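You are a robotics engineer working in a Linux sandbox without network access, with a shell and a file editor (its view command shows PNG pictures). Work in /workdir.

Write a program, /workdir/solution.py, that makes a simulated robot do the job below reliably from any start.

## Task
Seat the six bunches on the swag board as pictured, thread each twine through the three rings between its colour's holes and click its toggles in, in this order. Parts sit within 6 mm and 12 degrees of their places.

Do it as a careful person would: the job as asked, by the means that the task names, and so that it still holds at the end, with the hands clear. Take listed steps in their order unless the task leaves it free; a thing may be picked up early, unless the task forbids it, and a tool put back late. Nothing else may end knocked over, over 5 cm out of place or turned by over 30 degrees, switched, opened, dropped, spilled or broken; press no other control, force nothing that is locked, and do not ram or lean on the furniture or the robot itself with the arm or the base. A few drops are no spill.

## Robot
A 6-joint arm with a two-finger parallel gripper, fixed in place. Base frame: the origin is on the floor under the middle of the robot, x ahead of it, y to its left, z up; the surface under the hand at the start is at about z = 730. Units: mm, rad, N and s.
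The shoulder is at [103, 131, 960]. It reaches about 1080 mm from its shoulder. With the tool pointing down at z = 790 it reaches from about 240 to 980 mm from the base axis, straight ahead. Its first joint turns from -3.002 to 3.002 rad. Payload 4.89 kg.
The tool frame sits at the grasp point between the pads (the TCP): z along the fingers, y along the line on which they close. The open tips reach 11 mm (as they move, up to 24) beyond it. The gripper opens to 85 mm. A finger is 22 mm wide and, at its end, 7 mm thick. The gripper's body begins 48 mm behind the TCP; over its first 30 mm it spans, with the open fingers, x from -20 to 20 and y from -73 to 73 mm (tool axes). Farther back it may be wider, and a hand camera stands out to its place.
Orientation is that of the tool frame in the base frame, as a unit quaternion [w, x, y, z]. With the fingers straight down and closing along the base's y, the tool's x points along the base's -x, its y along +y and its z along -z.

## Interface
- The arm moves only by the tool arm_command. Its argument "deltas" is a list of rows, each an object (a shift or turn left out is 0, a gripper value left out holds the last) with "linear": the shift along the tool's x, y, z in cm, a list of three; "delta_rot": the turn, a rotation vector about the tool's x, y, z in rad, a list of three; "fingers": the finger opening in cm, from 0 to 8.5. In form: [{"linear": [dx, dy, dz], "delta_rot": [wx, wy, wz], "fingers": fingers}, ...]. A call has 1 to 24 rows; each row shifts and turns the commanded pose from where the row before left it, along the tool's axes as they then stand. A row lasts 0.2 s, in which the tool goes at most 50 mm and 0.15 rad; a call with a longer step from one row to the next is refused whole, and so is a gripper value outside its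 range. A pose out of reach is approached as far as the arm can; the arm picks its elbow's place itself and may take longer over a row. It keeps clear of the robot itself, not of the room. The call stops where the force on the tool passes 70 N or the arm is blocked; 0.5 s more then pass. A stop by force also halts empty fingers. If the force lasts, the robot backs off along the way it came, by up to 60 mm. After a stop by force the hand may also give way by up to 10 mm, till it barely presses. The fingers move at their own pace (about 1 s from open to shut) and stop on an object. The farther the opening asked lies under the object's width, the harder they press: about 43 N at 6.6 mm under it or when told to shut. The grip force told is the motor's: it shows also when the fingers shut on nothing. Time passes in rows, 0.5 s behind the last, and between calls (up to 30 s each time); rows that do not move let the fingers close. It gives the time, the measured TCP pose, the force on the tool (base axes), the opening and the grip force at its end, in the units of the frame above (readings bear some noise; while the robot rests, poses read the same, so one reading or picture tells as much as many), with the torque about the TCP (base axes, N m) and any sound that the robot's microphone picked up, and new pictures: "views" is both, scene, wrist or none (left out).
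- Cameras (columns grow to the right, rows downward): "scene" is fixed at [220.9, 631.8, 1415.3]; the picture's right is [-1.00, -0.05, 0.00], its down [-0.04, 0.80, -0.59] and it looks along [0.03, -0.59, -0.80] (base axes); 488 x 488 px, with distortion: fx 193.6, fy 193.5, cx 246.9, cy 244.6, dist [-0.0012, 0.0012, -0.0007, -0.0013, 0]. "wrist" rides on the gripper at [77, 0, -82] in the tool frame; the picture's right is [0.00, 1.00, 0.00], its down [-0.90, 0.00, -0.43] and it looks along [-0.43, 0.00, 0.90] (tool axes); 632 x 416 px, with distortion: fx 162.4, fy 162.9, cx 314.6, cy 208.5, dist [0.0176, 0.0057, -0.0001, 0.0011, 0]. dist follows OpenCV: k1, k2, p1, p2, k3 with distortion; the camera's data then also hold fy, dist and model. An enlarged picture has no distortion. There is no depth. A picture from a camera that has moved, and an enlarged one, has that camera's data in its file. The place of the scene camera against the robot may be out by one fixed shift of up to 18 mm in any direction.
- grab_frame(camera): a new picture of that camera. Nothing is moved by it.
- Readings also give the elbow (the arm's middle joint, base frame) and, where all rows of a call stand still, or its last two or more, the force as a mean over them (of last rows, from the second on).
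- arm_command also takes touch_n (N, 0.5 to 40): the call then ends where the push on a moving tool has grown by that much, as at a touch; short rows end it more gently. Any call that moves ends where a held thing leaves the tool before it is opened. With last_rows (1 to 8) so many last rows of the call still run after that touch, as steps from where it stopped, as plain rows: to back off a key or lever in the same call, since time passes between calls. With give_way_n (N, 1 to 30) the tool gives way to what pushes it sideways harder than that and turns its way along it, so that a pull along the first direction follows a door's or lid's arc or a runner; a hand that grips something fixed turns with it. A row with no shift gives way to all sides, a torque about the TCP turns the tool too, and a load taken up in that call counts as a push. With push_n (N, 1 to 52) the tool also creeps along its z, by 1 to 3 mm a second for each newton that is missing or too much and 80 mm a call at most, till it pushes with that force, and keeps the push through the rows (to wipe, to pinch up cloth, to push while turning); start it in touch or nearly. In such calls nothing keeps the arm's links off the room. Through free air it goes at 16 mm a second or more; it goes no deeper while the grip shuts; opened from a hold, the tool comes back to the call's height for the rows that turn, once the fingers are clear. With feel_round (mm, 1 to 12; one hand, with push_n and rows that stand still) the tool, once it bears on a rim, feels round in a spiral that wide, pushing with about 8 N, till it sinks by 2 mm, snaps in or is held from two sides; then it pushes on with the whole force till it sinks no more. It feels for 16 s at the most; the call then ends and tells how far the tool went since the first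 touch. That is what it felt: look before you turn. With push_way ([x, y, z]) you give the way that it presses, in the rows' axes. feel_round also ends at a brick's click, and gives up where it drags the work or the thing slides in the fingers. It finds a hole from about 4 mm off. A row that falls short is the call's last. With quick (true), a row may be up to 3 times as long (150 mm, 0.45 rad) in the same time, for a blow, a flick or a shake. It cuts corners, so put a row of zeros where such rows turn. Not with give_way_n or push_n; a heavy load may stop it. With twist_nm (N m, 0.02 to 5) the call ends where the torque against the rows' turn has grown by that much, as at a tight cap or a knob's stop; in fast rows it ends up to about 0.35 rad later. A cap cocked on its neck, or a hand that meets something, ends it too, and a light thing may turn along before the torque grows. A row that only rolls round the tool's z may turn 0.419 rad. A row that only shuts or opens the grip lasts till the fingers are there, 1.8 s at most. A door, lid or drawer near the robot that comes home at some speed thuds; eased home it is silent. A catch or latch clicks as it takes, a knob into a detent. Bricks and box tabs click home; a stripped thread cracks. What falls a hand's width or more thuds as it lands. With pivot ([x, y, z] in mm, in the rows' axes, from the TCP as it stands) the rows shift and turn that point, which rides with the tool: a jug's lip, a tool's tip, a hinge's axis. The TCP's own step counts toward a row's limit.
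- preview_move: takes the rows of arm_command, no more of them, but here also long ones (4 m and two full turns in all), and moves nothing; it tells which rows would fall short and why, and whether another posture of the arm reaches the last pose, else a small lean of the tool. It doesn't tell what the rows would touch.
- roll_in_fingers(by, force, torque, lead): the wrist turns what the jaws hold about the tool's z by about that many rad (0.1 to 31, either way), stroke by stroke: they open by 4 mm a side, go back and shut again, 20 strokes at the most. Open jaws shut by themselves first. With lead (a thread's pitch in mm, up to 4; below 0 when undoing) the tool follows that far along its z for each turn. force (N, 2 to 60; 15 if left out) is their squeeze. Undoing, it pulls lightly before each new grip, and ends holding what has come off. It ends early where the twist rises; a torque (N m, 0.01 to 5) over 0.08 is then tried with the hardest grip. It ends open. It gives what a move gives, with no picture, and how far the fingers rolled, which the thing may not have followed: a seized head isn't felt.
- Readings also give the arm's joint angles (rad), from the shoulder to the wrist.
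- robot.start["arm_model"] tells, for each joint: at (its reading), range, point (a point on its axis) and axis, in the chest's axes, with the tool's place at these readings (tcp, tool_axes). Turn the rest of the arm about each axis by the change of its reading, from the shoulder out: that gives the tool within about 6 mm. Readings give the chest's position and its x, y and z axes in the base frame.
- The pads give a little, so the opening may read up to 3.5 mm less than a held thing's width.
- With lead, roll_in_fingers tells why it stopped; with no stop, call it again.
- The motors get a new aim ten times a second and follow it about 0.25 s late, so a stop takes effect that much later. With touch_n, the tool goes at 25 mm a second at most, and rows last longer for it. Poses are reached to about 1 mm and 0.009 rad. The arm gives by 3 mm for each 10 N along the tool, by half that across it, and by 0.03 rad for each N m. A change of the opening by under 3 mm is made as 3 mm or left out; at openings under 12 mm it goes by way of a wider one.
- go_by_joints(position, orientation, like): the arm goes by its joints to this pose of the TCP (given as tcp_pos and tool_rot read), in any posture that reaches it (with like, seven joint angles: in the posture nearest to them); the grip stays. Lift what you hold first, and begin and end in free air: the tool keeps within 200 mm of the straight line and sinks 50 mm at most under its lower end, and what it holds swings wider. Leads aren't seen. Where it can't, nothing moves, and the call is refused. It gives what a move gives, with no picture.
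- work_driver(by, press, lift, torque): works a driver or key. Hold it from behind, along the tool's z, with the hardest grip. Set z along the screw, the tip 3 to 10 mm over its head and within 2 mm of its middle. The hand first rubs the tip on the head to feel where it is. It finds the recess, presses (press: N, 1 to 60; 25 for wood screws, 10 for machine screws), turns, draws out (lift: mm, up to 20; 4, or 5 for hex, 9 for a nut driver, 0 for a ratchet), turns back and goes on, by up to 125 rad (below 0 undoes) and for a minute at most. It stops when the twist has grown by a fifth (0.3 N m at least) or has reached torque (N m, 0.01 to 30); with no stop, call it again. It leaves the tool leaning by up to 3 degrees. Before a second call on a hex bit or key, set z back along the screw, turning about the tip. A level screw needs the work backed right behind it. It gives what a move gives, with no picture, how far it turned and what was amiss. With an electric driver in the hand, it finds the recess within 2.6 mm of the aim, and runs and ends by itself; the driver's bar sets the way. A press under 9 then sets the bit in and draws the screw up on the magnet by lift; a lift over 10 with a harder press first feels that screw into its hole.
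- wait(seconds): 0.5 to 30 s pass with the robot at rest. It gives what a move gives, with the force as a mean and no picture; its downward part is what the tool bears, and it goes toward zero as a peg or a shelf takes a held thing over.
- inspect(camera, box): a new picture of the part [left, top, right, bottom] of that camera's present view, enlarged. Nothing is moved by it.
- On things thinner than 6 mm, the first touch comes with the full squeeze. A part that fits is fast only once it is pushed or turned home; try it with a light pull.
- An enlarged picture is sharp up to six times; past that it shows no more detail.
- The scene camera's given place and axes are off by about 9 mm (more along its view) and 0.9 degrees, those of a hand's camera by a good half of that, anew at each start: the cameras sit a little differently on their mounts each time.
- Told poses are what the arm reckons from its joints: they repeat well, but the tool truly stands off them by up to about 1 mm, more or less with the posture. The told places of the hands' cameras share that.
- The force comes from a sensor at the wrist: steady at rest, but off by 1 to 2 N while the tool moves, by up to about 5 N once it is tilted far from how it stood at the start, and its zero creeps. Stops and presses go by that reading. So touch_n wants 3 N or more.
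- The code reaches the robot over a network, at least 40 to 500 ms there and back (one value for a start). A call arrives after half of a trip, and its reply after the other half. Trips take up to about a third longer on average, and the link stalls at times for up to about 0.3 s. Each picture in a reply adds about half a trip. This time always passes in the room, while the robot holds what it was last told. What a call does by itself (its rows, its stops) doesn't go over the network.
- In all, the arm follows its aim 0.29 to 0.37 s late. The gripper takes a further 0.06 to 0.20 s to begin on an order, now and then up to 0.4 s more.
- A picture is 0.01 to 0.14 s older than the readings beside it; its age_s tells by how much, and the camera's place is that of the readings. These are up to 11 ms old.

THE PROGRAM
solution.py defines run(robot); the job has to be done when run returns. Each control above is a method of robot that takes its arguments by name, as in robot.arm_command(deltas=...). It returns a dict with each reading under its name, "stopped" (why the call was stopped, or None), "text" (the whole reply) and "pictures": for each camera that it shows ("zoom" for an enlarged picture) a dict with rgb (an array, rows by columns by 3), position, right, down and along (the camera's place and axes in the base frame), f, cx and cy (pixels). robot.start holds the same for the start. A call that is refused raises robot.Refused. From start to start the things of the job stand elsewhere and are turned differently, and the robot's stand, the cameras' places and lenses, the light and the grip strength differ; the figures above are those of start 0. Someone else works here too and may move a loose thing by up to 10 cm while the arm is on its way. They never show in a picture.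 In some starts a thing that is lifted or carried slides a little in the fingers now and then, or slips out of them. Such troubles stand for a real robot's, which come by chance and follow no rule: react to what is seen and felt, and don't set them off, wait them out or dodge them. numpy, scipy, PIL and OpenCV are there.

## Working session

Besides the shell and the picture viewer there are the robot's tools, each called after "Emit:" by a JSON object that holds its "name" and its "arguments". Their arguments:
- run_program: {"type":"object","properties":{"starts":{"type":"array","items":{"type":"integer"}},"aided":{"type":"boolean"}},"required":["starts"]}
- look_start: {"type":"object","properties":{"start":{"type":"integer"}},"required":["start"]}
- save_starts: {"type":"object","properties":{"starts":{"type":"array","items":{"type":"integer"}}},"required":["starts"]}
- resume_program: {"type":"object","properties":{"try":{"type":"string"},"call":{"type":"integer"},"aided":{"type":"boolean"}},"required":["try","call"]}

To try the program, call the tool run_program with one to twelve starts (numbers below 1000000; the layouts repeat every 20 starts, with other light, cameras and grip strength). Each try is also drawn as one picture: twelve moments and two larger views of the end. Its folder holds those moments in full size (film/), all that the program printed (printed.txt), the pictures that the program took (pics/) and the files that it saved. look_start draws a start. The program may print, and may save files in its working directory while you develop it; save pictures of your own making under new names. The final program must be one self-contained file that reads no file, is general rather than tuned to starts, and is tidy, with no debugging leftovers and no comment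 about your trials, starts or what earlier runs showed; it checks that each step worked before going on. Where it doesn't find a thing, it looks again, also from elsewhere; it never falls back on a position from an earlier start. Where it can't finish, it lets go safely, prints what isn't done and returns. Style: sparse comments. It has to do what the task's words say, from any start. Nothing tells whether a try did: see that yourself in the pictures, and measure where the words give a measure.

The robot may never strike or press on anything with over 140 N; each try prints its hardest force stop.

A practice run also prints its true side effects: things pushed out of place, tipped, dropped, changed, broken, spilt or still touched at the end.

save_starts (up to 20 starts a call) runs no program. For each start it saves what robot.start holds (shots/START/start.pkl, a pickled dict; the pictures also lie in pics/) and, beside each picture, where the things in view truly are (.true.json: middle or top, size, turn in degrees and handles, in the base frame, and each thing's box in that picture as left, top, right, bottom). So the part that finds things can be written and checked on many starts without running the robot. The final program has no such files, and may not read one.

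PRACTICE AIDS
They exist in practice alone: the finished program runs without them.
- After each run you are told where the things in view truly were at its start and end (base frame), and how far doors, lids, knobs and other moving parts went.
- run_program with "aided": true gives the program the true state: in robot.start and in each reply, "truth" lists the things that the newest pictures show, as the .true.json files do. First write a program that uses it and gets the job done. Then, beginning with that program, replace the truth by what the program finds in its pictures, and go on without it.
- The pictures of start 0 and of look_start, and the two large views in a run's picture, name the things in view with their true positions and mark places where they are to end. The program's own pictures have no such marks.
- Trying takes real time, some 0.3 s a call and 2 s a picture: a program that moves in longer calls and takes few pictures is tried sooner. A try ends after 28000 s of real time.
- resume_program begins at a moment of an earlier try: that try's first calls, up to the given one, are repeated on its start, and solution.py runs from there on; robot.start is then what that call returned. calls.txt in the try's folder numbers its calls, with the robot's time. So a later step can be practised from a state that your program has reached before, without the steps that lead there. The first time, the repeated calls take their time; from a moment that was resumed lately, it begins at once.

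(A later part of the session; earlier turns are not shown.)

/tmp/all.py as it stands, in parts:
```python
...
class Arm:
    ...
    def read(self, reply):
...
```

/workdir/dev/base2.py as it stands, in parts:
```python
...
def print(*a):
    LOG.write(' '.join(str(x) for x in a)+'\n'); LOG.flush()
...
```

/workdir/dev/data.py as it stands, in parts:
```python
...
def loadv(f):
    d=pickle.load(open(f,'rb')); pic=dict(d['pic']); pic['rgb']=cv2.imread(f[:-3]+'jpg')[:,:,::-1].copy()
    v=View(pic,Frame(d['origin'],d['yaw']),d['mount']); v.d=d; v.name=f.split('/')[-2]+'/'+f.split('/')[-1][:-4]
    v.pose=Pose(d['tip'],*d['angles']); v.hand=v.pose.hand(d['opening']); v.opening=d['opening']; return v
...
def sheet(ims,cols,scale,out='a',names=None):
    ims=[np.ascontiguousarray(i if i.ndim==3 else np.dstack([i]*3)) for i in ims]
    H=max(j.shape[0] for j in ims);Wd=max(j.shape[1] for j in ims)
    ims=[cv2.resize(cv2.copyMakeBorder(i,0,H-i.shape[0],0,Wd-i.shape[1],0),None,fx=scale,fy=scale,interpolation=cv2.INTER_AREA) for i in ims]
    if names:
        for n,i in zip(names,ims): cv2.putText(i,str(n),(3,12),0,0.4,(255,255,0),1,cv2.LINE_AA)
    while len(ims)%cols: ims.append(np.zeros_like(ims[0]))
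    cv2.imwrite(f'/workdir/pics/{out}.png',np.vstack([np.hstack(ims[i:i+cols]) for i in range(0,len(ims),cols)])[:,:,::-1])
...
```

Emit:
{"name": "run_program", "arguments": {"starts": [100,302,308,309,310,311,312,313,314,315,316,317], "aided": true}}

```text
start 100: the program ran to its end; ended at 1350 s after 832 calls; force stops 0; side effects: none; picture: runs/075_start100/film.png
truly, at the start (base frame, mm): ringed willow bunch middle [539.0, -366.0, 759.0], turned 45.0 degrees; ringed bud bunch middle [688.0, -217.0, 759.0], turned 45.0 degrees; ringed berry bunch middle [391.0, -514.0, 759.0], turned 45.0 degrees; ringed fern bunch middle [762.0, -143.0, 759.0], turned 45.0 degrees; ringed heather bunch middle [465.0, -440.0, 759.0], turned 45.0 degrees; ringed eucalyptus bunch middle [614.0, -292.0, 759.0], turned 45.0 degrees; red twine middle [251.0, -520.0, 743.0]; red toggle middle [334.0, -633.0, 747.0], turned 45.0 degrees; red toggle middle [365.0, -602.0, 747.0], turned 45.0 degrees; blue twine middle [767.0, -3.0, 743.0]; swag board middle [509.0, -261.0, 743.0], turned 45.0 degrees
truly, at the end (base frame, mm): ringed willow bunch middle [262.0, -403.0, 759.0], turned 44.0 degrees; ringed bud bunch middle [325.0, -339.0, 759.0], turned 45.0 degrees; ringed berry bunch middle [389.0, -275.0, 759.0], turned 45.0 degrees; ringed fern bunch middle [524.0, -141.0, 759.0], turned 45.0 degrees; ringed heather bunch middle [586.0, -77.0, 759.0], turned 45.0 degrees; ringed eucalyptus bunch middle [650.0, -13.0, 759.0], turned 46.0 degrees; red twine middle [261.0, -327.0, 756.0]; red toggle middle [377.0, -169.0, 767.0], turned 110.0 degrees; blue twine middle [576.0, -17.0, 756.0]; blue toggle middle [641.0, 95.0, 767.0], turned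 -130.0 degrees; blue toggle middle [417.0, -129.0, 767.0], turned -81.0 degrees; swag board middle [509.0, -261.0, 743.0], turned 45.0 degrees; swag leaflet middle [809.0, -484.0, 863.0], turned -146.0 degrees
Done: six bunches seated, two twines threaded, four toggles in.

start 302: the program ran to its end; ended at 1366 s after 799 calls; force stops 0; side effects: none; picture: runs/075_start302/film.png
truly, at the start (base frame, mm): ringed willow bunch middle [433.0, -472.0, 759.0], turned 45.0 degrees; ringed bud bunch middle [582.0, -323.0, 759.0], turned 45.0 degrees; ringed berry bunch middle [285.0, -621.0, 759.0], turned 45.0 degrees; ringed fern bunch middle [656.0, -249.0, 759.0], turned 45.0 degrees; ringed heather bunch middle [359.0, -546.0, 759.0], turned 45.0 degrees; ringed eucalyptus bunch middle [508.0, -398.0, 759.0], turned 45.0 degrees; red twine middle [145.0, -626.0, 743.0]; red toggle middle [228.0, -739.0, 747.0], turned 45.0 degrees; red toggle middle [259.0, -708.0, 747.0], turned 45.0 degrees; blue twine middle [661.0, -109.0, 743.0]; blue toggle middle [775.0, -192.0, 747.0], turned 45.0 degrees; blue toggle middle [744.0, -223.0, 747.0], turned 45.0 degrees; swag board middle [403.0, -368.0, 743.0], turned 45.0 degrees
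truly, at the end (base frame, mm): ringed willow bunch middle [155.0, -508.0, 759.0], turned 45.0 degrees; ringed bud bunch middle [219.0, -445.0, 759.0], turned 45.0 degrees; ringed berry bunch middle [282.0, -381.0, 759.0], turned 45.0 degrees; ringed fern bunch middle [416.0, -246.0, 759.0], turned 45.0 degrees; ringed heather bunch middle [481.0, -183.0, 759.0], turned 46.0 degrees; ringed eucalyptus bunch middle [544.0, -119.0, 759.0], turned 46.0 degrees; red twine middle [156.0, -434.0, 756.0]; red toggle middle [47.0, -499.0, 767.0], turned 149.0 degrees; red toggle middle [271.0, -275.0, 767.0], turned 110.0 degrees; blue twine middle [468.0, -112.0, 756.0]; blue toggle middle [535.0, -11.0, 767.0], turned -15.0 degrees; blue toggle middle [311.0, -235.0, 767.0], turned -21.0 degrees; swag board middle [403.0, -368.0, 743.0], turned 45.0 degrees; swag leaflet middle [736.0, -586.0, 863.0], turned -144.0 degrees
Done: six bunches seated, two twines threaded, four toggles in.

start 308: the program ran to its end; ended at 1329 s after 889 calls; force stops 0; side effects: none; picture: runs/075_start308/film.png
truly, at the start (base frame, mm): ringed willow bunch middle [575.0, -543.0, 759.0], turned 45.0 degrees; ringed bud bunch middle [723.0, -394.0, 759.0], turned 45.0 degrees; ringed berry bunch middle [426.0, -691.0, 759.0], turned 45.0 degrees; ringed fern bunch middle [816.0, -317.0, 759.0], turned 51.0 degrees; ringed heather bunch middle [501.0, -617.0, 759.0], turned 45.0 degrees; ringed eucalyptus bunch middle [649.0, -468.0, 759.0], turned 45.0 degrees; red twine middle [287.0, -696.0, 743.0]; red toggle middle [369.0, -810.0, 747.0], turned 45.0 degrees; red toggle middle [400.0, -779.0, 747.0], turned 45.0 degrees; blue twine middle [803.0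, -180.0, 743.0]; blue toggle middle [916.0, -262.0, 747.0], turned 45.0 degrees; blue toggle middle [885.0, -293.0, 747.0], turned 45.0 degrees; swag board middle [545.0, -438.0, 743.0], turned 45.0 degrees
truly, at the end (base frame, mm): ringed willow bunch middle [297.0, -580.0, 759.0], turned 45.0 degrees; ringed bud bunch middle [360.0, -516.0, 759.0], turned 45.0 degrees; ringed berry bunch middle [423.0, -452.0, 759.0], turned 44.0 degrees; ringed fern bunch middle [558.0, -318.0, 759.0], turned 45.0 degrees; ringed heather bunch middle [621.0, -254.0, 759.0], turned 45.0 degrees; ringed eucalyptus bunch middle [685.0, -191.0, 759.0], turned 45.0 degrees; red twine middle [295.0, -503.0, 756.0]; red toggle middle [188.0, -570.0, 769.0], turned 75.0 degrees; red toggle middle [412.0, -346.0, 767.0], turned 170.0 degrees; blue twine middle [610.0, -192.0, 756.0]; blue toggle middle [676.0, -82.0, 767.0], turned -134.0 degrees; blue toggle middle [452.0, -306.0, 767.0], turned -21.0 degrees; swag board middle [545.0, -438.0, 743.0], turned 45.0 degrees; swag leaflet middle [880.0, -641.0, 863.0], turned -119.0 degrees
Done: six bunches seated, two twines threaded, four toggles in.

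start 309: the program ran to its end; ended at 1032 s after 658 calls; force stops 0; side effects: none; picture: runs/075_start309/film.png
truly, at the start (base frame, mm): ringed willow bunch middle [610.0, -507.0, 759.0], turned 45.0 degrees; ringed bud bunch middle [759.0, -359.0, 759.0], turned 45.0 degrees; ringed berry bunch middle [462.0, -656.0, 759.0], turned 45.0 degrees; ringed fern bunch middle [833.0, -284.0, 759.0], turned 45.0 degrees; ringed heather bunch middle [536.0, -582.0, 759.0], turned 45.0 degrees; ringed eucalyptus bunch middle [684.0, -433.0, 759.0], turned 45.0 degrees; red twine middle [322.0, -661.0, 743.0]; red toggle middle [404.0, -774.0, 747.0], turned 45.0 degrees; red toggle middle [435.0, -743.0, 747.0], turned 45.0 degrees; blue twine middle [838.0, -145.0, 743.0]; blue toggle middle [951.0, -227.0, 747.0], turned 45.0 degrees; blue toggle middle [920.0, -258.0, 747.0], turned 45.0 degrees; swag board middle [580.0, -403.0, 743.0], turned 45.0 degrees
truly, at the end (base frame, mm): ringed willow bunch middle [333.0, -545.0, 759.0], turned 45.0 degrees; ringed bud bunch middle [395.0, -480.0, 759.0], turned 45.0 degrees; ringed berry bunch middle [460.0, -418.0, 759.0], turned 44.0 degrees; ringed fern bunch middle [594.0, -284.0, 759.0], turned 45.0 degrees; ringed heather bunch middle [658.0, -218.0, 759.0], turned 46.0 degrees; ringed eucalyptus bunch middle [721.0, -157.0, 759.0], turned 45.0 degrees; red twine middle [333.0, -471.0, 756.0]; red toggle middle [224.0, -535.0, 767.0], turned -165.0 degrees; red toggle middle [448.0, -310.0, 767.0], turned 171.0 degrees; blue twine middle [647.0, -157.0, 756.0]; blue toggle middle [711.0, -47.0, 767.0], turned -134.0 degrees; blue toggle middle [487.0, -271.0, 767.0], turned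 -21.0 degrees; swag board middle [580.0, -403.0, 743.0], turned 45.0 degrees
Done: six bunches seated, two twines threaded, four toggles in.

start 310: the program ran to its end; ended at 965 s after 636 calls; force stops 0; side effects: none; picture: runs/075_start310/film.png
truly, at the start (base frame, mm): ringed willow bunch middle [590.0, 72.0, 759.0], turned 90.0 degrees; ringed bud bunch middle [590.0, 282.0, 759.0], turned 90.0 degrees; ringed berry bunch middle [590.0, -138.0, 759.0], turned 90.0 degrees; ringed fern bunch middle [590.0, 388.0, 759.0], turned 90.0 degrees; ringed heather bunch middle [590.0, -32.0, 759.0], turned 90.0 degrees; ringed eucalyptus bunch middle [590.0, 178.0, 759.0], turned 90.0 degrees; red twine middle [495.0, -240.0, 743.0]; red toggle middle [633.0, -262.0, 747.0], turned 90.0 degrees; red toggle middle [633.0, -218.0, 747.0], turned 90.0 degrees; blue twine middle [495.0, 490.0, 743.0]; blue toggle middle [633.0, 512.0, 747.0], turned 90.0 degrees; blue toggle middle [633.0, 468.0, 747.0], turned 90.0 degrees
truly, at the end (base frame, mm): ringed willow bunch middle [419.0, -150.0, 759.0], turned 89.0 degrees; ringed bud bunch middle [420.0, -61.0, 759.0], turned 90.0 degrees; ringed berry bunch middle [419.0, 29.0, 759.0], turned 90.0 degrees; ringed fern bunch middle [420.0, 220.0, 759.0], turned 90.0 degrees; ringed heather bunch middle [419.0, 309.0, 759.0], turned 90.0 degrees; ringed eucalyptus bunch middle [419.0, 399.0, 759.0], turned 90.0 degrees; red twine middle [369.0, -96.0, 756.0]; red toggle middle [336.0, 97.0, 767.0], turned 155.0 degrees; blue twine middle [365.0, 349.0, 754.0]; blue toggle middle [336.0, 470.0, 767.0], turned -44.0 degrees; blue toggle middle [336.0, 153.0, 767.0], turned -65.0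 degrees; swag board middle [495.0, 125.0, 743.0], turned 90.0 degrees
Done: six bunches seated, two twines threaded, four toggles in.

start 311: the program ran to its end; ended at 1155 s after 624 calls; force stops 0; side effects: none; picture: runs/075_start311/film.png
truly, at the start (base frame, mm): ringed willow bunch middle [433.0, -472.0, 759.0], turned 45.0 degrees; ringed bud bunch middle [582.0, -324.0, 759.0], turned 45.0 degrees; ringed berry bunch middle [285.0, -621.0, 759.0], turned 45.0 degrees; ringed fern bunch middle [656.0, -249.0, 759.0], turned 45.0 degrees; ringed heather bunch middle [359.0, -546.0, 759.0], turned 45.0 degrees; ringed eucalyptus bunch middle [508.0, -398.0, 759.0], turned 45.0 degrees; red twine middle [145.0, -626.0, 743.0]; blue twine middle [661.0, -110.0, 743.0]; blue toggle middle [775.0, -192.0, 747.0], turned 45.0 degrees; blue toggle middle [743.0, -223.0, 747.0], turned 45.0 degrees; swag board middle [403.0, -368.0, 743.0], turned 45.0 degrees; swag leaflet middle [708.0, -589.0, 863.0], turned -133.0 degrees
truly, at the end (base frame, mm): ringed willow bunch middle [154.0, -509.0, 759.0], turned 45.0 degrees; ringed bud bunch middle [218.0, -446.0, 759.0], turned 45.0 degrees; ringed berry bunch middle [282.0, -381.0, 759.0], turned 44.0 degrees; ringed fern bunch middle [416.0, -247.0, 759.0], turned 45.0 degrees; ringed heather bunch middle [480.0, -184.0, 759.0], turned 45.0 degrees; ringed eucalyptus bunch middle [543.0, -120.0, 759.0], turned 45.0 degrees; red twine middle [150.0, -435.0, 754.0]; red toggle middle [271.0, -275.0, 767.0], turned -129.0 degrees; blue twine middle [468.0, -123.0, 756.0]; blue toggle middle [535.0, -12.0, 767.0], turned -133.0 degrees; blue toggle middle [310.0, -236.0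, 767.0], turned -140.0 degrees; swag board middle [403.0, -368.0, 743.0], turned 45.0 degrees; swag leaflet middle [708.0, -589.0, 863.0], turned -133.0 degrees
Done: six bunches seated, two twines threaded, four toggles in.

start 312: the program ran to its end; ended at 1116 s after 619 calls; force stops 0; side effects: none; picture: runs/075_start312/film.png
truly, at the start (base frame, mm): ringed willow bunch middle [575.0, -472.0, 759.0], turned 45.0 degrees; ringed bud bunch middle [723.0, -323.0, 759.0], turned 45.0 degrees; ringed berry bunch middle [426.0, -620.0, 759.0], turned 45.0 degrees; ringed fern bunch middle [798.0, -249.0, 759.0], turned 45.0 degrees; ringed heather bunch middle [501.0, -546.0, 759.0], turned 45.0 degrees; ringed eucalyptus bunch middle [649.0, -398.0, 759.0], turned 45.0 degrees; red twine middle [287.0, -626.0, 743.0]; red toggle middle [369.0, -739.0, 747.0], turned 45.0 degrees; red toggle middle [400.0, -708.0, 747.0], turned 45.0 degrees; blue twine middle [803.0, -109.0, 743.0]; blue toggle middle [916.0, -192.0, 747.0], turned 45.0 degrees; blue toggle middle [885.0, -223.0, 747.0], turned 45.0 degrees; swag board middle [545.0, -367.0, 743.0], turned 45.0 degrees
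truly, at the end (base frame, mm): ringed willow bunch middle [297.0, -508.0, 759.0], turned 45.0 degrees; ringed bud bunch middle [360.0, -444.0, 759.0], turned 45.0 degrees; ringed berry bunch middle [424.0, -380.0, 759.0], turned 45.0 degrees; ringed fern bunch middle [559.0, -246.0, 759.0], turned 45.0 degrees; ringed heather bunch middle [622.0, -183.0, 759.0], turned 45.0 degrees; ringed eucalyptus bunch middle [686.0, -120.0, 759.0], turned 45.0 degrees; red twine middle [298.0, -432.0, 756.0]; red toggle middle [412.0, -275.0, 767.0], turned 141.0 degrees; blue twine middle [609.0, -122.0, 756.0]; blue toggle middle [676.0, -11.0, 767.0], turned -133.0 degrees; blue toggle middle [452.0, -235.0, 767.0], turned -109.0 degrees; swag board middle [545.0, -368.0, 743.0], turned 45.0 degrees
Done: six bunches seated, two twines threaded, four toggles in.

start 313: the program ran to its end; ended at 1050 s after 644 calls; force stops 0; side effects: none; picture: runs/075_start313/film.png
truly, at the start (base frame, mm): ringed willow bunch middle [469.0, -437.0, 759.0], turned 45.0 degrees; ringed bud bunch middle [617.0, -288.0, 759.0], turned 45.0 degrees; ringed berry bunch middle [320.0, -585.0, 759.0], turned 45.0 degrees; ringed fern bunch middle [691.0, -214.0, 759.0], turned 45.0 degrees; ringed heather bunch middle [395.0, -511.0, 759.0], turned 45.0 degrees; ringed eucalyptus bunch middle [543.0, -362.0, 759.0], turned 45.0 degrees; red twine middle [180.0, -590.0, 743.0]; red toggle middle [263.0, -704.0, 747.0], turned 45.0 degrees; red toggle middle [294.0, -673.0, 747.0], turned 45.0 degrees; blue twine middle [696.0, -74.0, 743.0]; blue toggle middle [810.0, -156.0, 747.0], turned 45.0 degrees; blue toggle middle [779.0, -187.0, 747.0], turned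 45.0 degrees; swag board middle [439.0, -332.0, 743.0], turned 45.0 degrees
truly, at the end (base frame, mm): ringed willow bunch middle [191.0, -473.0, 759.0], turned 45.0 degrees; ringed bud bunch middle [254.0, -409.0, 759.0], turned 45.0 degrees; ringed berry bunch middle [318.0, -346.0, 759.0], turned 45.0 degrees; ringed fern bunch middle [452.0, -211.0, 759.0], turned 45.0 degrees; ringed heather bunch middle [516.0, -148.0, 759.0], turned 45.0 degrees; ringed eucalyptus bunch middle [579.0, -85.0, 759.0], turned 45.0 degrees; red twine middle [186.0, -398.0, 754.0]; red toggle middle [82.0, -464.0, 767.0], turned 150.0 degrees; red toggle middle [306.0, -240.0, 767.0], turned 170.0 degrees; blue twine middle [506.0, -85.0, 756.0]; blue toggle middle [570.0, 24.0, 767.0], turned -134.0 degrees; blue toggle middle [346.0, -200.0, 767.0], turned -21.0 degrees; swag board middle [439.0, -332.0, 743.0], turned 45.0 degrees
Done: six bunches seated, two twines threaded, four toggles in.

start 314: the program ran to its end; ended at 892 s after 632 calls; force stops 0; side effects: none; picture: runs/075_start314/film.png
truly, at the start (base frame, mm): ringed willow bunch middle [469.0, -508.0, 759.0], turned 45.0 degrees; ringed bud bunch middle [617.0, -359.0, 759.0], turned 45.0 degrees; ringed berry bunch middle [320.0, -656.0, 759.0], turned 45.0 degrees; ringed fern bunch middle [691.0, -285.0, 759.0], turned 45.0 degrees; ringed heather bunch middle [394.0, -582.0, 759.0], turned 45.0 degrees; ringed eucalyptus bunch middle [543.0, -433.0, 759.0], turned 45.0 degrees; red twine middle [180.0, -661.0, 743.0]; red toggle middle [263.0, -775.0, 747.0], turned 45.0 degrees; red toggle middle [294.0, -744.0, 747.0], turned 45.0 degrees; blue twine middle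 [696.0, -145.0, 743.0]; blue toggle middle [810.0, -227.0, 747.0], turned 45.0 degrees; blue toggle middle [779.0, -258.0, 747.0], turned 45.0 degrees
truly, at the end (base frame, mm): ringed willow bunch middle [191.0, -544.0, 759.0], turned 44.0 degrees; ringed bud bunch middle [254.0, -480.0, 759.0], turned 45.0 degrees; ringed berry bunch middle [319.0, -418.0, 759.0], turned 45.0 degrees; ringed fern bunch middle [452.0, -282.0, 759.0], turned 45.0 degrees; ringed heather bunch middle [516.0, -219.0, 759.0], turned 46.0 degrees; ringed eucalyptus bunch middle [578.0, -154.0, 759.0], turned 46.0 degrees; red twine middle [186.0, -470.0, 755.0]; red toggle middle [82.0, -535.0, 767.0], turned 174.0 degrees; red toggle middle [306.0, -310.0, 767.0], turned 111.0 degrees; blue twine middle [506.0, -152.0, 754.0]; blue toggle middle [570.0, -47.0, 767.0], turned -134.0 degrees; blue toggle middle [346.0, -271.0, 767.0], turned -80.0 degrees; swag board middle [438.0, -403.0, 743.0], turned 45.0 degrees
Done: six bunches seated, two twines threaded, four toggles in.

start 315: the program ran to its end; ended at 1195 s after 617 calls; force stops 0; side effects: none; picture: runs/075_start315/film.png
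truly, at the start (base frame, mm): ringed willow bunch middle [610.0, -507.0, 759.0], turned 45.0 degrees; ringed bud bunch middle [759.0, -359.0, 759.0], turned 45.0 degrees; ringed berry bunch middle [462.0, -656.0, 759.0], turned 45.0 degrees; ringed fern bunch middle [833.0, -284.0, 759.0], turned 45.0 degrees; ringed heather bunch middle [536.0, -582.0, 759.0], turned 45.0 degrees; ringed eucalyptus bunch middle [684.0, -433.0, 759.0], turned 45.0 degrees; red twine middle [322.0, -661.0, 743.0]; red toggle middle [404.0, -774.0, 747.0], turned 45.0 degrees; red toggle middle [435.0, -743.0, 747.0], turned 45.0 degrees; blue twine middle [838.0, -145.0, 743.0]; blue toggle middle [951.0, -227.0, 747.0], turned 45.0 degrees; blue toggle middle [920.0, -258.0, 747.0], turned 45.0 degrees; swag board middle [580.0, -403.0, 743.0], turned 45.0 degrees
truly, at the end (base frame, mm): ringed willow bunch middle [332.0, -544.0, 759.0], turned 45.0 degrees; ringed bud bunch middle [395.0, -481.0, 759.0], turned 45.0 degrees; ringed berry bunch middle [459.0, -418.0, 759.0], turned 45.0 degrees; ringed fern bunch middle [592.0, -282.0, 759.0], turned 45.0 degrees; ringed heather bunch middle [655.0, -217.0, 759.0], turned 45.0 degrees; ringed eucalyptus bunch middle [720.0, -155.0, 759.0], turned 45.0 degrees; red twine middle [333.0, -469.0, 756.0]; red toggle middle [224.0, -535.0, 767.0], turned -164.0 degrees; red toggle middle [448.0, -310.0, 767.0], turned 172.0 degrees; blue twine middle [646.0, -157.0, 756.0]; blue toggle middle [711.0, -47.0, 767.0], turned -105.0 degrees; blue toggle middle [487.0, -271.0, 767.0], turned -165.0 degrees; swag board middle [580.0, -403.0, 743.0], turned 45.0 degrees
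Done: six bunches seated, two twines threaded, four toggles in.

start 316: the program ran to its end; ended at 1003 s after 645 calls; force stops 0; side effects: none; picture: runs/075_start316/film.png
truly, at the start (base frame, mm): ringed willow bunch middle [575.0, -401.0, 759.0], turned 45.0 degrees; ringed bud bunch middle [723.0, -253.0, 759.0], turned 45.0 degrees; ringed berry bunch middle [464.0, -579.0, 759.0], turned -125.0 degrees; ringed fern bunch middle [797.0, -179.0, 759.0], turned 45.0 degrees; ringed heather bunch middle [500.0, -476.0, 759.0], turned 45.0 degrees; ringed eucalyptus bunch middle [649.0, -327.0, 759.0], turned 45.0 degrees; red twine middle [286.0, -555.0, 743.0]; red toggle middle [369.0, -668.0, 747.0], turned 45.0 degrees; red toggle middle [400.0, -637.0, 747.0], turned 45.0 degrees; blue twine middle [802.0, -39.0, 743.0]
truly, at the end (base frame, mm): ringed willow bunch middle [297.0, -438.0, 759.0], turned 45.0 degrees; ringed bud bunch middle [361.0, -375.0, 759.0], turned 45.0 degrees; ringed berry bunch middle [425.0, -311.0, 759.0], turned 45.0 degrees; ringed fern bunch middle [558.0, -176.0, 759.0], turned 45.0 degrees; ringed heather bunch middle [622.0, -113.0, 759.0], turned 46.0 degrees; ringed eucalyptus bunch middle [686.0, -49.0, 759.0], turned 45.0 degrees; red twine middle [298.0, -364.0, 756.0]; red toggle middle [412.0, -204.0, 767.0], turned -69.0 degrees; blue twine middle [613.0, -45.0, 755.0]; blue toggle middle [676.0, 59.0, 767.0], turned -104.0 degrees; blue toggle middle [452.0, -165.0, 767.0], turned -141.0 degrees; swag board middle [545.0, -297.0, 743.0], turned 45.0 degrees
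Done: six bunches seated, two twines threaded, four toggles in.

start 317: the program ran to its end; ended at 978 s after 620 calls; force stops 0; side effects: none; picture: runs/075_start317/film.png
truly, at the start (base frame, mm): ringed willow bunch middle [539.0, -437.0, 759.0], turned 45.0 degrees; ringed bud bunch middle [688.0, -288.0, 759.0], turned 45.0 degrees; ringed berry bunch middle [391.0, -585.0, 759.0], turned 45.0 degrees; ringed fern bunch middle [762.0, -214.0, 759.0], turned 45.0 degrees; ringed heather bunch middle [465.0, -511.0, 759.0], turned 45.0 degrees; ringed eucalyptus bunch middle [614.0, -362.0, 759.0], turned 45.0 degrees; red twine middle [251.0, -590.0, 743.0]; red toggle middle [334.0, -704.0, 747.0], turned 45.0 degrees; red toggle middle [365.0, -673.0, 747.0], turned 45.0 degrees; blue twine middle [767.0, -74.0, 743.0]; blue toggle middle [881.0, -156.0, 747.0], turned 45.0 degrees; blue toggle middle [850.0, -187.0, 747.0], turned 45.0 degrees; swag board middle [509.0, -332.0, 743.0], turned 45.0 degrees
truly, at the end (base frame, mm): ringed willow bunch middle [261.0, -473.0, 759.0], turned 45.0 degrees; ringed bud bunch middle [325.0, -410.0, 759.0], turned 45.0 degrees; ringed berry bunch middle [389.0, -346.0, 759.0], turned 45.0 degrees; ringed fern bunch middle [523.0, -212.0, 759.0], turned 45.0 degrees; ringed heather bunch middle [587.0, -148.0, 759.0], turned 45.0 degrees; ringed eucalyptus bunch middle [650.0, -85.0, 759.0], turned 45.0 degrees; red twine middle [257.0, -400.0, 755.0]; red toggle middle [153.0, -464.0, 767.0], turned -154.0 degrees; red toggle middle [377.0, -240.0, 767.0], turned 170.0 degrees; blue twine middle [573.0, -87.0, 756.0]; blue toggle middle [641.0, 24.0, 767.0], turned -134.0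 degrees; blue toggle middle [417.0, -200.0, 767.0], turned -140.0 degrees; swag board middle [509.0, -332.0, 743.0], turned 45.0 degrees; swag leaflet middle [828.0, -571.0, 863.0], turned -145.0 degrees
Done: six bunches seated, two twines threaded, four toggles in.
```

```bash
cd /workdir && grep -H GAIN runs/075_*/log.txt; dev/sm 075 | cut -c1-200; awk '/>> .* plug 0/{f=1} f' runs/075_start308/log.txt | grep -v "look v" | grep -v "measure_bunch\|>> .* seat " | head -150 | cut -c1-200
```

```text
runs/075_start100/log.txt:GAIN [1.33, 1.44, 1.38]
runs/075_start302/log.txt:GAIN [1.37, 1.45, 1.38]
runs/075_start308/log.txt:GAIN [1.34, 1.34, 1.37]
runs/075_start309/log.txt:GAIN [0.61, 0.57, 0.62]
runs/075_start310/log.txt:GAIN [1.44, 1.36, 1.44]
runs/075_start311/log.txt:GAIN [1.36, 1.38, 1.34]
runs/075_start312/log.txt:GAIN [1.37, 1.34, 1.41]
runs/075_start313/log.txt:GAIN [1.42, 1.46, 1.42]
runs/075_start314/log.txt:GAIN [1.37, 1.45, 1.41]
runs/075_start315/log.txt:GAIN [0.62, 0.59, 0.62]
runs/075_start316/log.txt:GAIN [1.36, 1.37, 1.44]
runs/075_start317/log.txt:GAIN [0.58, 0.58, 0.62]
075_start100: DONE | seats 6 feed 6 draw 6 fetch 0 tow 0 roll 0 line 0 ins 4 press 0 snap 4 miss 0 drop 0 lost 0 short 0 cannot 7 cpu 104
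075_start302: DONE | seats 8 feed 7 draw 6 fetch 6 tow 4 roll 0 line 0 ins 5 press 0 snap 4 miss 1 drop 0 lost 2 short 2 cannot 8 cpu 97
075_start308: DONE | seats 8 feed 6 draw 6 fetch 2 tow 0 roll 0 line 0 ins 5 press 0 snap 4 miss 0 drop 0 lost 2 short 2 cannot 6 cpu 107
075_start309: DONE | seats 8 feed 6 draw 7 fetch 0 tow 1 roll 1 line 0 ins 4 press 0 snap 4 miss 0 drop 0 lost 1 short 0 cannot 0 cpu 72
075_start310: DONE | seats 6 feed 6 draw 6 fetch 0 tow 0 roll 0 line 0 ins 4 press 1 snap 4 miss 0 drop 0 lost 0 short 1 cannot 3 cpu 65
075_start311: DONE | seats 6 feed 6 draw 6 fetch 0 tow 0 roll 0 line 0 ins 4 press 0 snap 4 miss 0 drop 0 lost 0 short 0 cannot 8 cpu 62
075_start312: DONE | seats 6 feed 6 draw 6 fetch 0 tow 0 roll 0 line 0 ins 4 press 0 snap 4 miss 0 drop 0 lost 0 short 0 cannot 2 cpu 63
075_start313: DONE | seats 6 feed 6 draw 6 fetch 1 tow 0 roll 0 line 0 ins 4 press 0 snap 4 miss 0 drop 0 lost 0 short 0 cannot 8 cpu 72
075_start314: DONE | seats 6 feed 6 draw 7 fetch 0 tow 1 roll 1 line 0 ins 4 press 0 snap 4 miss 0 drop 0 lost 0 short 0 cannot 4 cpu 69
075_start315: DONE | seats 6 feed 6 draw 6 fetch 0 tow 0 roll 0 line 0 ins 4 press 0 snap 4 miss 0 drop 0 lost 0 short 0 cannot 0 cpu 65
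075_start316: DONE | seats 6 feed 6 draw 6 fetch 1 tow 0 roll 0 line 0 ins 4 press 0 snap 4 miss 0 drop 0 lost 0 short 0 cannot 4 cpu 66
075_start317: DONE | seats 6 feed 6 draw 6 fetch 0 tow 0 roll 0 line 0 ins 4 press 0 snap 4 miss 0 drop 0 lost 0 short 0 cannot 4 cpu 65
>> #650 plug 0
#651 move [-434.8  -76.3   66. ] [270.   0.   0.] err [ 0.9 -1.8  1. ] F [0.2 1.1 0. ] o 26.0  990.9
#653 move [-341.   -77.5   66. ] [270.   0.   0.] err [ 0.4 -1.6  0.5] F [-0.4  2.  -0.1] o 26.0  992.6
<< #654 measure_toggle = [-386.9 -133.7    6.5] r0 p0.0 y-92.2 s0.94 | red toggle err [-0.9  0.8  0.2] -2 90
#656 move [-386.8 -137.4   48. ] [270.  52.   0.] err [ 0.2 -0.1  0.1] F [ 0.6  0.6 -1.3] o 20.8  996.0
#658 move [-386.8 -137.4   10.2] [270.  52.   0.] err [-0.  -0.3  0.3] F [ 1.   0.8 -1.3] o 20.8  998.4
#659 fingers 0 14.9 43.3 F [ 1.1  0.8 -1.2]
<< #659 take = Hold([-5.6  0.  -0.8],52)
#660 move [-386.8 -137.6   32.3] [-90.  52.  -0.] err [0.1 0.  0.3] F [-0.4  0.6 -2.2] o 14.9  1001.4
>> #660 insert 0 Hold([-5.6  0.  -0.8],52)
CANNOT Pose([-345.   189.7   62.3],[ 90.  -38.1   0. ])
CANNOT Pose([-358.4  186.7   62.3],[115.  -38.1   0. ])
#665 move [-343.3  161.6   40.9] [ 65. -38.   0.] err [ -3.5 -20.4  20. ] F [ 0.1  0.7 -0.7] o 0.0 STOP stopped in row 7: the held thing left the tool; the commanded pose is  1009.0
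<< #665 insert = True
#666 fingers 22 22.0 0.0 F [ 0.1  0.8 -0.9]
#668 move [-341.6  152.5   88.2] [ 65. -25.   0.] err [0.1 0.2 0. ] F [-0.1  1.1 -1.2] o 22.0  1012.0
#669 move [-329.4   64.2  116.9] [65.  0.  0.] err [ 0.3 -0.8 -0.5] F [ 0.4  1.3 -0.2] o 26.0  1014.5
#671 move [-331.    23.6  116.9] [65.  0.  0.] err [ 0.6  0.3 -0.3] F [-0.1  1.2 -0.2] o 26.0  1015.9
#673 move [-419.4   46.1  116.9] [65.  0.  0.] err [-1.  -0.1  0.3] F [ 0.4  1.3 -0.1] o 26.0  1017.5
<< #674 measure_toggle = [-369.9   73.8   10.1] r-15 p-10.5 y92.6 s0.98 | red toggle err [ 0.2 -0.6  0.9] 163 81
>> #674 fetch 0 [-369.9   73.8   10.1] r-15 p-10.5 y92.6 s0.98 -321.00
<< #675 best_grip = [Pose([-369.6   65.8    5.3],[92.6  1.5 -0. ]), body, 20.00]
#676 move [-369.6   65.8   48. ] [93.  1. -0.] err [-0.1 -0.6 -0.3] F [-0.1  1.1  0.4] o 20.1  1021.7
#678 move [-369.6   65.8    5.3] [93.  1. -0.] err [ 0.1 -0.1  0.4] F [-0.1  1.3  0.7] o 20.1  1024.3
#679 fingers 0 13.6 42.7 F [1.5 1.3 2.4]
<< #679 take = Hold([ 8.3 -0.  -3. ],12)
#680 move [-369.5   65.8   44. ] [93.  1.  0.] err [ 0.1  0.1 -0.3] F [ 0.2  1.2 -0.2] o 13.3  1027.3
>> #680 lay 0 Hold([ 8.3 -0.  -3. ],12) -321.00
#686 move [-361.1   55.1   12.7] [38.  8.  0.] err [ 0.4  0.3 -0.4] F [0.2 1.3 0.8] o 13.3  1031.0
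#687 move [-361.1   55.1    3.7] [38.  8.  0.] err [ 0.2 -1.   2.6] F [0.2 1.3 1.4] o 13.3 STOP stopped in row 3: the force on the tool changed by as much as was aske 1032.5
#688 fingers 17.8 18.0 0.0 F [0.1 1.1 0.7]
#690 move [-365.8   50.4   50. ] [38.  8. -0.] err [-0.2  0.4 -0.6] F [0.4 1.3 0.3] o 18.0  1035.3
#691 move [-370.5  -14.5   66. ] [38.  0.  0.] err [-0.1  0.5 -0.9] F [0.4 1.8 0.6] o 26.0  1037.0
#693 move [-425.6   57.2   66. ] [38.  0.  0.] err [-0.5  0.1 -0.7] F [0.4 0.8 0.8] o 26.0  1038.7
<< #694 measure_toggle = [-350.9   55.7    6.5] r0 p0.0 y46.1 s0.98 | red toggle err [-0.1 -0.1 -1.8] -33 83
#696 move [-348.3   58.4   48. ] [46. 52.  0.] err [ 0.3  0.5 -0.1] F [1.1 1.1 2.3] o 20.8  1042.3
#698 move [-348.3   58.4   10.2] [46. 52.  0.] err [0.2 1.  0.4] F [1.1 1.1 3.3] o 20.8  1044.8
#699 fingers 0 15.2 43.2 F [1.  1.1 2.8]
<< #699 take = Hold([-6.1  0.  -1.1],52)
#700 move [-348.2   58.9   32.4] [46. 52.  0.] err [ 0.   0.1 -0.1] F [1.4 0.6 1.2] o 15.2  1047.5
>> #700 insert 0 Hold([-6.1  0.  -1.1],52)
CANNOT Pose([-345.   189.9   61.9],[ 90. -38.   0.])
CANNOT Pose([-358.5  186.9   61.9],[115. -38.   0.])
#704 move [-343.2  161.8   40.4] [ 65. -38.   0.] err [-0.4  0.6  0.1] F [ 0.7  0.3 -0.9] o 14.9  1051.8
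#705 move [-343.4  162.1   10.4] [ 65. -38.  -0.] err [ 0.6 -0.2 22.6] F [ 1.1  0.8 -2.6] o 14.9 STOP stopped in row 8: the force on the tool changed by as much as was aske 1054.0
   SOUND ['heard: snap']
#706 move [-342.8  161.9   11. ] [ 65. -37.  -0.] err [-0.7 -1.6 16.8] F [ 0.8 -1.9 -6.3] o 14.9 STOP stopped in row 12: the force on the tool changed by as much as was ask 1056.8
<< #706 insert = True
#707 fingers 22 22.3 0.0 F [ 0.3  1.  -1.3]
#709 move [-335.8  177.3   51.2] [ 65. -38.  -0.] err [0.  1.  1.9] F [ 0.2  0.2 -1.7] o 22.3  1060.5
#710 move [-230.    97.8   66. ] [90.  0.  0.] err [-1.2  0.5  0.5] F [0.2 1.1 0.1] o 26.4  1064.1
#712 move [-460.    97.8   66. ] [90.  0.  0.] err [ 0.6 -0.5 -0.2] F [0.5 1.3 0.4] o 26.4  1067.2
<< #713 lift_in_hole = 1.63
>> #713 plug 1
#714 move [-54.1  81.9  75.3] [49.  0.  0.] err [ 0.4 -0.3 -0.1] F [-0.2  1.5  0.5] o 26.4  1070.6
#716 move [-127.7  144.4   75.3] [49.  0.  0.] err [-0.8 -0.   0.5] F [0.6 1.4 0.3] o 26.4  1072.2
<< #717 measure_toggle = [-53.6 157.1  22.5] r0 p0.0 y45.8 s1.00 | red toggle err [-0.5  0.5  0.2] 136 90
#719 move [-50.9 159.8  56.2] [46. 52.  0.] err [ 0.6 -0.2  0.4] F [1.1 1.3 1.6] o 21.1  1075.9
#721 move [-50.9 159.8  26.2] [46. 52.  0.] err [ 0.1 -0.1  0. ] F [0.7 1.1 2.1] o 21.1  1078.1
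#722 fingers 0 14.9 43.4 F [0.6 1.1 2.4]
<< #722 take = Hold([-5.2  0.  -0.7],52)
#723 move [-50.9 159.8  48.2] [46. 52.  0.] err [-0.   0.2  0. ] F [1.1 0.8 1.4] o 14.9  1081.0
>> #723 insert 1 Hold([-5.2  0.  -0.7],52)
#725 move [-24.7 156.4  41.2] [-25. -38.   0.] err [ 0.3 -0.9  0.1] F [ 0.4  1.4 -0.1] o 14.9  1086.4
#726 move [-24.5 156.   11.3] [-25. -38.  -0.] err [ 0.  -0.2 20.6] F [0.2 0.9 0.2] o 14.9 STOP stopped in row 9: the force on the tool changed by as much as was aske 1088.9
   SOUND ['heard: snap']
#727 move [-24.5 155.8   9.9] [-25. -38.  -0.] err [ 0.1  0.2 16.6] F [ 0.7  1.8 -1.1] o 14.9 STOP stopped in row 11: the force on the tool changed by as much as was ask 1091.6
<< #727 insert = True
#728 fingers 22 22.3 0.0 F [0.6 1.1 0.3]
#730 move [ -7.6 148.1  50.1] [-25. -38.  -0.] err [-0.6  0.4  0.1] F [ 0.5  0.8 -0.2] o 22.3  1094.3
#731 move [87.  97.8 66. ] [90.  0.  0.] err [-0.2 -0.1  0.7] F [-0.3  1.4  0.2] o 26.4  1099.2
#733 move [-143.    97.8   66. ] [90.  0.  0.] err [ 0.2 -0.4 -0.3] F [0.8 1.1 0.2] o 26.4  1101.3
<< #734 lift_in_hole = -0.29
>> #734 plug 3
#735 move [339.  -77.1  66. ] [270.   0.   0.] err [0.8 1.2 0.7] F [-0.4  1.6  0.5] o 26.4  1107.3
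#737 move [432.1 -75.9  66. ] [270.   0.   0.] err [0.  1.1 0.6] F [0.1 1.4 0.3] o 26.4  1109.0
#740 move [ 311.8 -113.3   66. ] [304.   0.   0.] err [0.1 0.3 0.5] F [1.  1.1 0. ] o 26.4  1119.7
#742 move [390.6 -59.2  66. ] [304.   0.   0.] err [-0.8  0.3  0.7] F [0.3 1.4 0. ] o 26.4  1122.2
<< #743 measure_toggle = [ 386.1 -133.     6.5] r0 p0.0 y-85.6 s0.98 | blue toggle err [-0.9  0.9  0.2] 4 90
CANNOT Pose([ 386.4 -136.7   10.2],[274.4  52.    0. ])
>> #744 fetch 3 [ 386.1 -133.     6.5] r0 p0.0 y-85.6 s0.98 321.00
<< #745 best_grip = [Pose([ 385.5 -125.     2.5],[-85.6   0.    0. ]), body, 20.00]
#747 move [ 385.5 -125.    48. ] [-86.   0.   0.] err [-0.5  0.3  0.2] F [0.1 1.2 1.1] o 20.5  1134.2
#749 move [ 385.5 -125.     2.5] [-86.   0.   0.] err [-0.7  0.4 -0.3] F [0.2 1.2 0.5] o 20.5  1137.0
#750 fingers 0 14.9 43.1 F [0.2 1.1 0.6]
<< #750 take = Hold([ 8.4 -0.  -3.8],0)
#751 move [ 385.2 -124.8   44. ] [-85.  -0.  -0.] err [ 0.1 -0.1 -0.2] F [0.  1.3 0. ] o 14.9  1140.2
>> #751 lay 3 Hold([ 8.4 -0.  -3.8],0) 321.00
CANNOT Pose([352.   62.3  10.2],[141.6  52.    0. ])
#757 move [361.3  45.6  12.1] [222.   0.   0.] err [-0.6 -0.4 -1. ] F [-0.2  1.1  0.7] o 14.9  1145.5
#758 move [361.3  45.6   3.1] [222.   0.   0.] err [0.3 0.3 0.2] F [-0.6  0.9  0.7] o 14.9  1146.7
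#759 fingers 19.4 19.2 0.1 F [-0.8  0.9  2.1]
#761 move [361.5  45.9  50. ] [-138.    0.    0.] err [ 0.  -0.  -0.2] F [ 0.1  1.1 -0.2] o 19.2  1149.6
#762 move [366.3 114.6  66. ] [-138.    0.    0.] err [-0.1  0.5 -0.3] F [-0.1  1.1 -0.1] o 26.4  1151.1
#764 move [429.4  42.5  66. ] [-138.    0.    0.] err [-0.5 -0.  -0.2] F [-0.3  1.7  0. ] o 26.4  1152.7
<< #765 measure_toggle = [354.5  40.1   6.5] r0 p0.0 y-138.1 s0.95 | blue toggle err [-0.4  0.8  0.2] -48 90
#767 move [351.6  37.6  48. ] [222.  52.   0.] err [ 0.  -0.1 -0.6] F [ 0.6 -0.1 -1.3] o 21.1  1156.1
#769 move [351.6  37.6  10.2] [222.  52.   0.] err [ 0.1 -0.2 -0.2] F [ 0.6 -0.2 -1.7] o 21.1  1158.5
#770 fingers 0 14.9 43.0 F [ 0.5  0.1 -1.4]
<< #770 take = Hold([-5.1  0.  -0.7],52)
#771 move [351.7  37.5  32.1] [-138.   52.    0.] err [ 0.2 -0.1  0. ] F [ 0.   0.7 -1.8] o 14.9  1161.5
>> #771 insert 3 Hold([-5.1  0.  -0.7],52)
#774 move [345.  161.6  41.3] [ 90. -38.   0.] err [-0.4  0.5  0.4] F [ 0.4  0.5 -0.7] o 14.9  1169.3
#775 move [344.8 161.9  11.5] [ 90. -38.   0.] err [ 0.6 -0.2 20.1] F [ 0.3  0.7 -0.5] o 14.9 STOP stopped in row 11: the force on the tool changed by as much as was ask 1172.0
   SOUND ['heard: snap']
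#776 move [345.4 161.7   9.6] [ 90. -38.  -0.] err [ 0.1 -0.8 16.9] F [0.9 0.1 0.1] o 14.9 STOP stopped in row 13: the force on the tool changed by as much as was ask 1175.1
<< #776 insert = True
#777 fingers 22 22.3 0.1 F [ 0.4  0.6 -0.7]
#779 move [345.3 179.5  50.1] [ 90. -38.  -0.] err [-0.9  0.  -1.1] F [ 0.4  0.3 -1.2] o 22.3  1177.8
#780 move [460.   97.8  66. ] [90.  0.  0.] err [-0.3  0.5 -1. ] F [-0.5  1.3 -0.1] o 26.4  1180.5
#782 move [230.   97.8  66. ] [90.  0.  0.] err [-0.1  0.3  0. ] F [0.3 1.4 0.1] o 26.4  1182.8
<< #783 lift_in_hole = -0.34
>> #783 plug 2
#784 move [125.1 142.   75.3] [130.   0.   0.] err [0.3 0.6 0.1] F [-0.1  0.5  0. ] o 26.4  1185.0
#786 move [53.3 80.  75.3] [130.   0.   0.] err [-0.2 -0.2  0.9] F [ 0.   1.3 -0.4] o 26.4  1186.7
#788 move [121.2 186.2  75.3] [164.   0.   0.] err [ 0.  -0.   0.2] F [-0.5  1.1 -0.6] o 26.4  1189.9
#790 move [95.1 93.1 75.3] [164.   0.   0.] err [0.7 0.9 0.1] F [-0.2  1.5  0.3] o 26.4  1192.5
<< #791 measure_toggle = [ 52.2 155.9  22.5] r0 p0.0 y134.1 s0.98 | blue toggle err [-0.6  0.1  0.2] -135 90
#793 move [ 49.6 158.6  56.2] [134.  52.   0.] err [ 0.3  0.2 -0.1] F [0.2 0.8 0.2] o 21.7  1197.0
#795 move [ 49.6 158.6  26.2] [134.  52.   0.] err [ 1.1 -0.7  0.4] F [0.4 0.4 0.3] o 21.7  1199.2
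#796 fingers 0 14.9 42.7 F [0.2 0.8 1.1]
<< #796 take = Hold([-5.  -0.   0.6],52)
#797 move [ 50.2 158.2  48.4] [134.  52.  -0.] err [-0.2  0.4  0.4] F [ 0.3  0.3 -0.7] o 14.9  1202.0
>> #797 insert 2 Hold([-5.  -0.   0.6],52)
#799 move [ 24.  156.2  42.4] [205. -38.   0.] err [ 0.1 -0.4 -0.1] F [-0.1  1.   1.3] o 14.9  1207.4
#800 move [ 24.1 156.   12.4] [-155.  -38.   -0.] err [ 0.4 -0.1 19.5] F [0.7 0.8 1.5] o 14.9 STOP stopped in row 10: the force on the tool changed by as much as was ask 1210.0
   SOUND ['heard: snap']
#801 move [ 24.5 155.8   9.9] [-155.  -38.    0.] err [ 0.4 -0.2 17.5] F [1.8 0.2 2.3] o 14.9 STOP stopped in row 10: the force on the tool changed by as much as was ask 1212.5
<< #801 insert = True
#802 fingers 22 22.3 0.1 F [0.3 1.  1.3]
#804 move [  8.1 147.9  51.1] [-155.  -38.    0.] err [-0.5  0.5 -0.4] F [0.7 1.4 0.9] o 22.3  1215.2
#805 move [143.   97.8  66. ] [90.  0.  0.] err [-1.   0.3  0. ] F [-0.1  1.6  0. ] o 26.4  1220.0
#807 move [-87.   97.8  66. ] [90.  0.  0.] err [-0.3  0.3 -0.2] F [0.2 1.2 0. ] o 26.4  1222.2
<< #808 lift_in_hole = -0.49
#809 move [-205.2   51.7   70.4] [90.  0.  0.] err [-0.2  0.1  0.3] F [ 0.3  1.1 -0.4] o 26.4  1224.3
#811 move [-345.2   51.7   70.4] [90.  0.  0.] err [ 0.4  0.5 -0.4] F [0.1 1.1 0.2] o 26.4  1226.1
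#813 move [-115.4   51.5   70.7] [90.  0.  0.] err [0.1 0.3 0.3] F [0.  1.3 0.4] o 26.4  1229.0
#815 move [-255.4   52.2   70.7] [90.  0.  0.] err [-0.2  0.2 -0.6] F [ 0.5  1.2 -0.1] o 26.4  1230.8
#817 move [-26.2  51.7  70.3] [89.  0.  0.] err [ 0.4 -0.5  0.4] F [-0.3  1.1  0.3] o 26.4  1233.7
#819 move [-166.2   53.2   70.3] [89.  0.  0.] err [-0.   0.6  0.7] F [0.4 0.7 0.2] o 26.4  1235.5
#821 move [164.5  51.9  70.3] [90.  0.  0.] err [-0.1  0.3  0.1] F [-0.1  1.3  0.5] o 26.4  1239.2
#823 move [24.5 51.7 70.3] [90.  0.  0.] err [ 0.2 -0.4 -0.3] F [ 0.8  1.2 -0.2] o 26.4  1241.0
#825 move [254.4  53.1  70.5] [90.  0.  0.] err [-0.7 -1.1  0.4] F [-0.6  1.4  0. ] o 26.4  1244.7
#827 move [114.4  52.9  70.5] [90.  0.  0.] err [-0.9  0.1 -0. ] F [0.3 1.3 0.1] o 26.4  1246.5
#829 move [344.3  51.8  69.9] [90.  0.  0.] err [-0.2  0.2  0.1] F [-0.2  1.1  0.3] o 26.4  1249.1
#831 move [204.3  51.4  69.9] [90.  0.  0.] err [-0.3 -0.3 -0.3] F [ 0.4  0.8 -0.2] o 26.4  1250.9
>> #832 plug 0
#833 move [-230.    97.8   66. ] [90.  0.  0.] err [-1.  -0.6  0.6] F [ 0.5  1.1 -0.3] o 26.4  1254.7
#835 move [-460.    97.8   66. ] [90.  0.  0.] err [-0.6 -0.8 -0.1] F [ 0.4  0.9 -0.1] o 26.4  1256.8
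<< #836 lift_in_hole = 1.46
```

```bash
cd /workdir && grep -E "#(711|713|834|836) look" runs/075_start308/log.txt; tail -3 runs/075_start308/log.txt | cut -c1-1500; L=$(grep -E "#(711|713|834|836) look" runs/075_start308/log.txt | awk '{print $3}'); python3 - $L <<'EOF'
import sys
exec(open('/workdir/dev/data.py').read())
ims=[]
for n in sys.argv[1:]:
    v=loadv(f'/workdir/runs/075_start308/{n}.pkl'); print([t for t in v.d['truth'] if 'red t' in t[0]])
    ims.append(v.rgb)
sheet(ims,2,1.0)
EOF
```

```text
#711 look v229 work/g/plug/g/lift_in_hole/look_at
#713 look v230 work/g/plug/g/lift_in_hole/look_at
#834 look v265 work/g/plug/g/lift_in_hole/look_at
#836 look v266 work/g/plug/g/lift_in_hole/look_at
#888 move [200.  20. 150.] [90.  0.  0.] err [ 0.6  0.6 -0.6] F [-0.6  1.6 -0.5] o 26.4  1328.6
#889 look v292 
END [('willow', array([-274.9,   73.8,   18.3]), 0, 0), ('bud', array([-185.1,   74.4,   18.3]), 0, 0), ('berry', array([-95.3,  75. ,  18.3]), -1, 0), ('fern', array([94.9, 74.1, 18.3]), 0, 0), ('heather', array([184.7,  74.7,  18.3]), 0, 0), ('eucalyptus', array([274.5,  73.9,  18.3]), 0, 0), ('red twine', array([-221.8,  129.6,   15.3]), None, None), ('red toggle', array([-344.8,  158. ,   28.3]), 30, 1), ('red toggle', array([-28. , 157.7,  26.3]), 125, 0), ('blue twine', array([220.8, 126.3,  15.3]), None, None), ('blue toggle', array([345.3, 157.3,  26.3]), -179, 0), ('blue toggle', array([ 28.5, 157.6,  26.3]), -66, 1), ('swag board', array([ 0.8, -1.5,  2.3]), 0, 0), ('swag leaflet', array([  93.7, -382. ,  122.3]), -164, 0)]
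[('red twine', array([-255.8,  115.5,   11.3]), None, None), ('red toggle', array([-344.1,  158.7,   28.3]), 30, 2), ('red toggle', array([-50. , 159.8,  22.3]), 136, 90)]
[('red twine', array([-255.8,  115.5,   11.3]), None, None), ('red toggle', array([-344.1,  158.7,   28.3]), 30, 2), ('red toggle', array([-50. , 159.8,  22.3]), 136, 90)]
[('red twine', array([-221.8,  129.6,   15.3]), None, None), ('red toggle', array([-344.8,  158. ,   28.3]), 30, 1), ('red toggle', array([-28. , 157.7,  26.3]), 125, 0)]
[('red twine', array([-221.8,  129.6,   15.3]), None, None), ('red toggle', array([-344.8,  158. ,   28.3]), 30, 1), ('red toggle', array([-28. , 157.7,  26.3]), 125, 0)]
```

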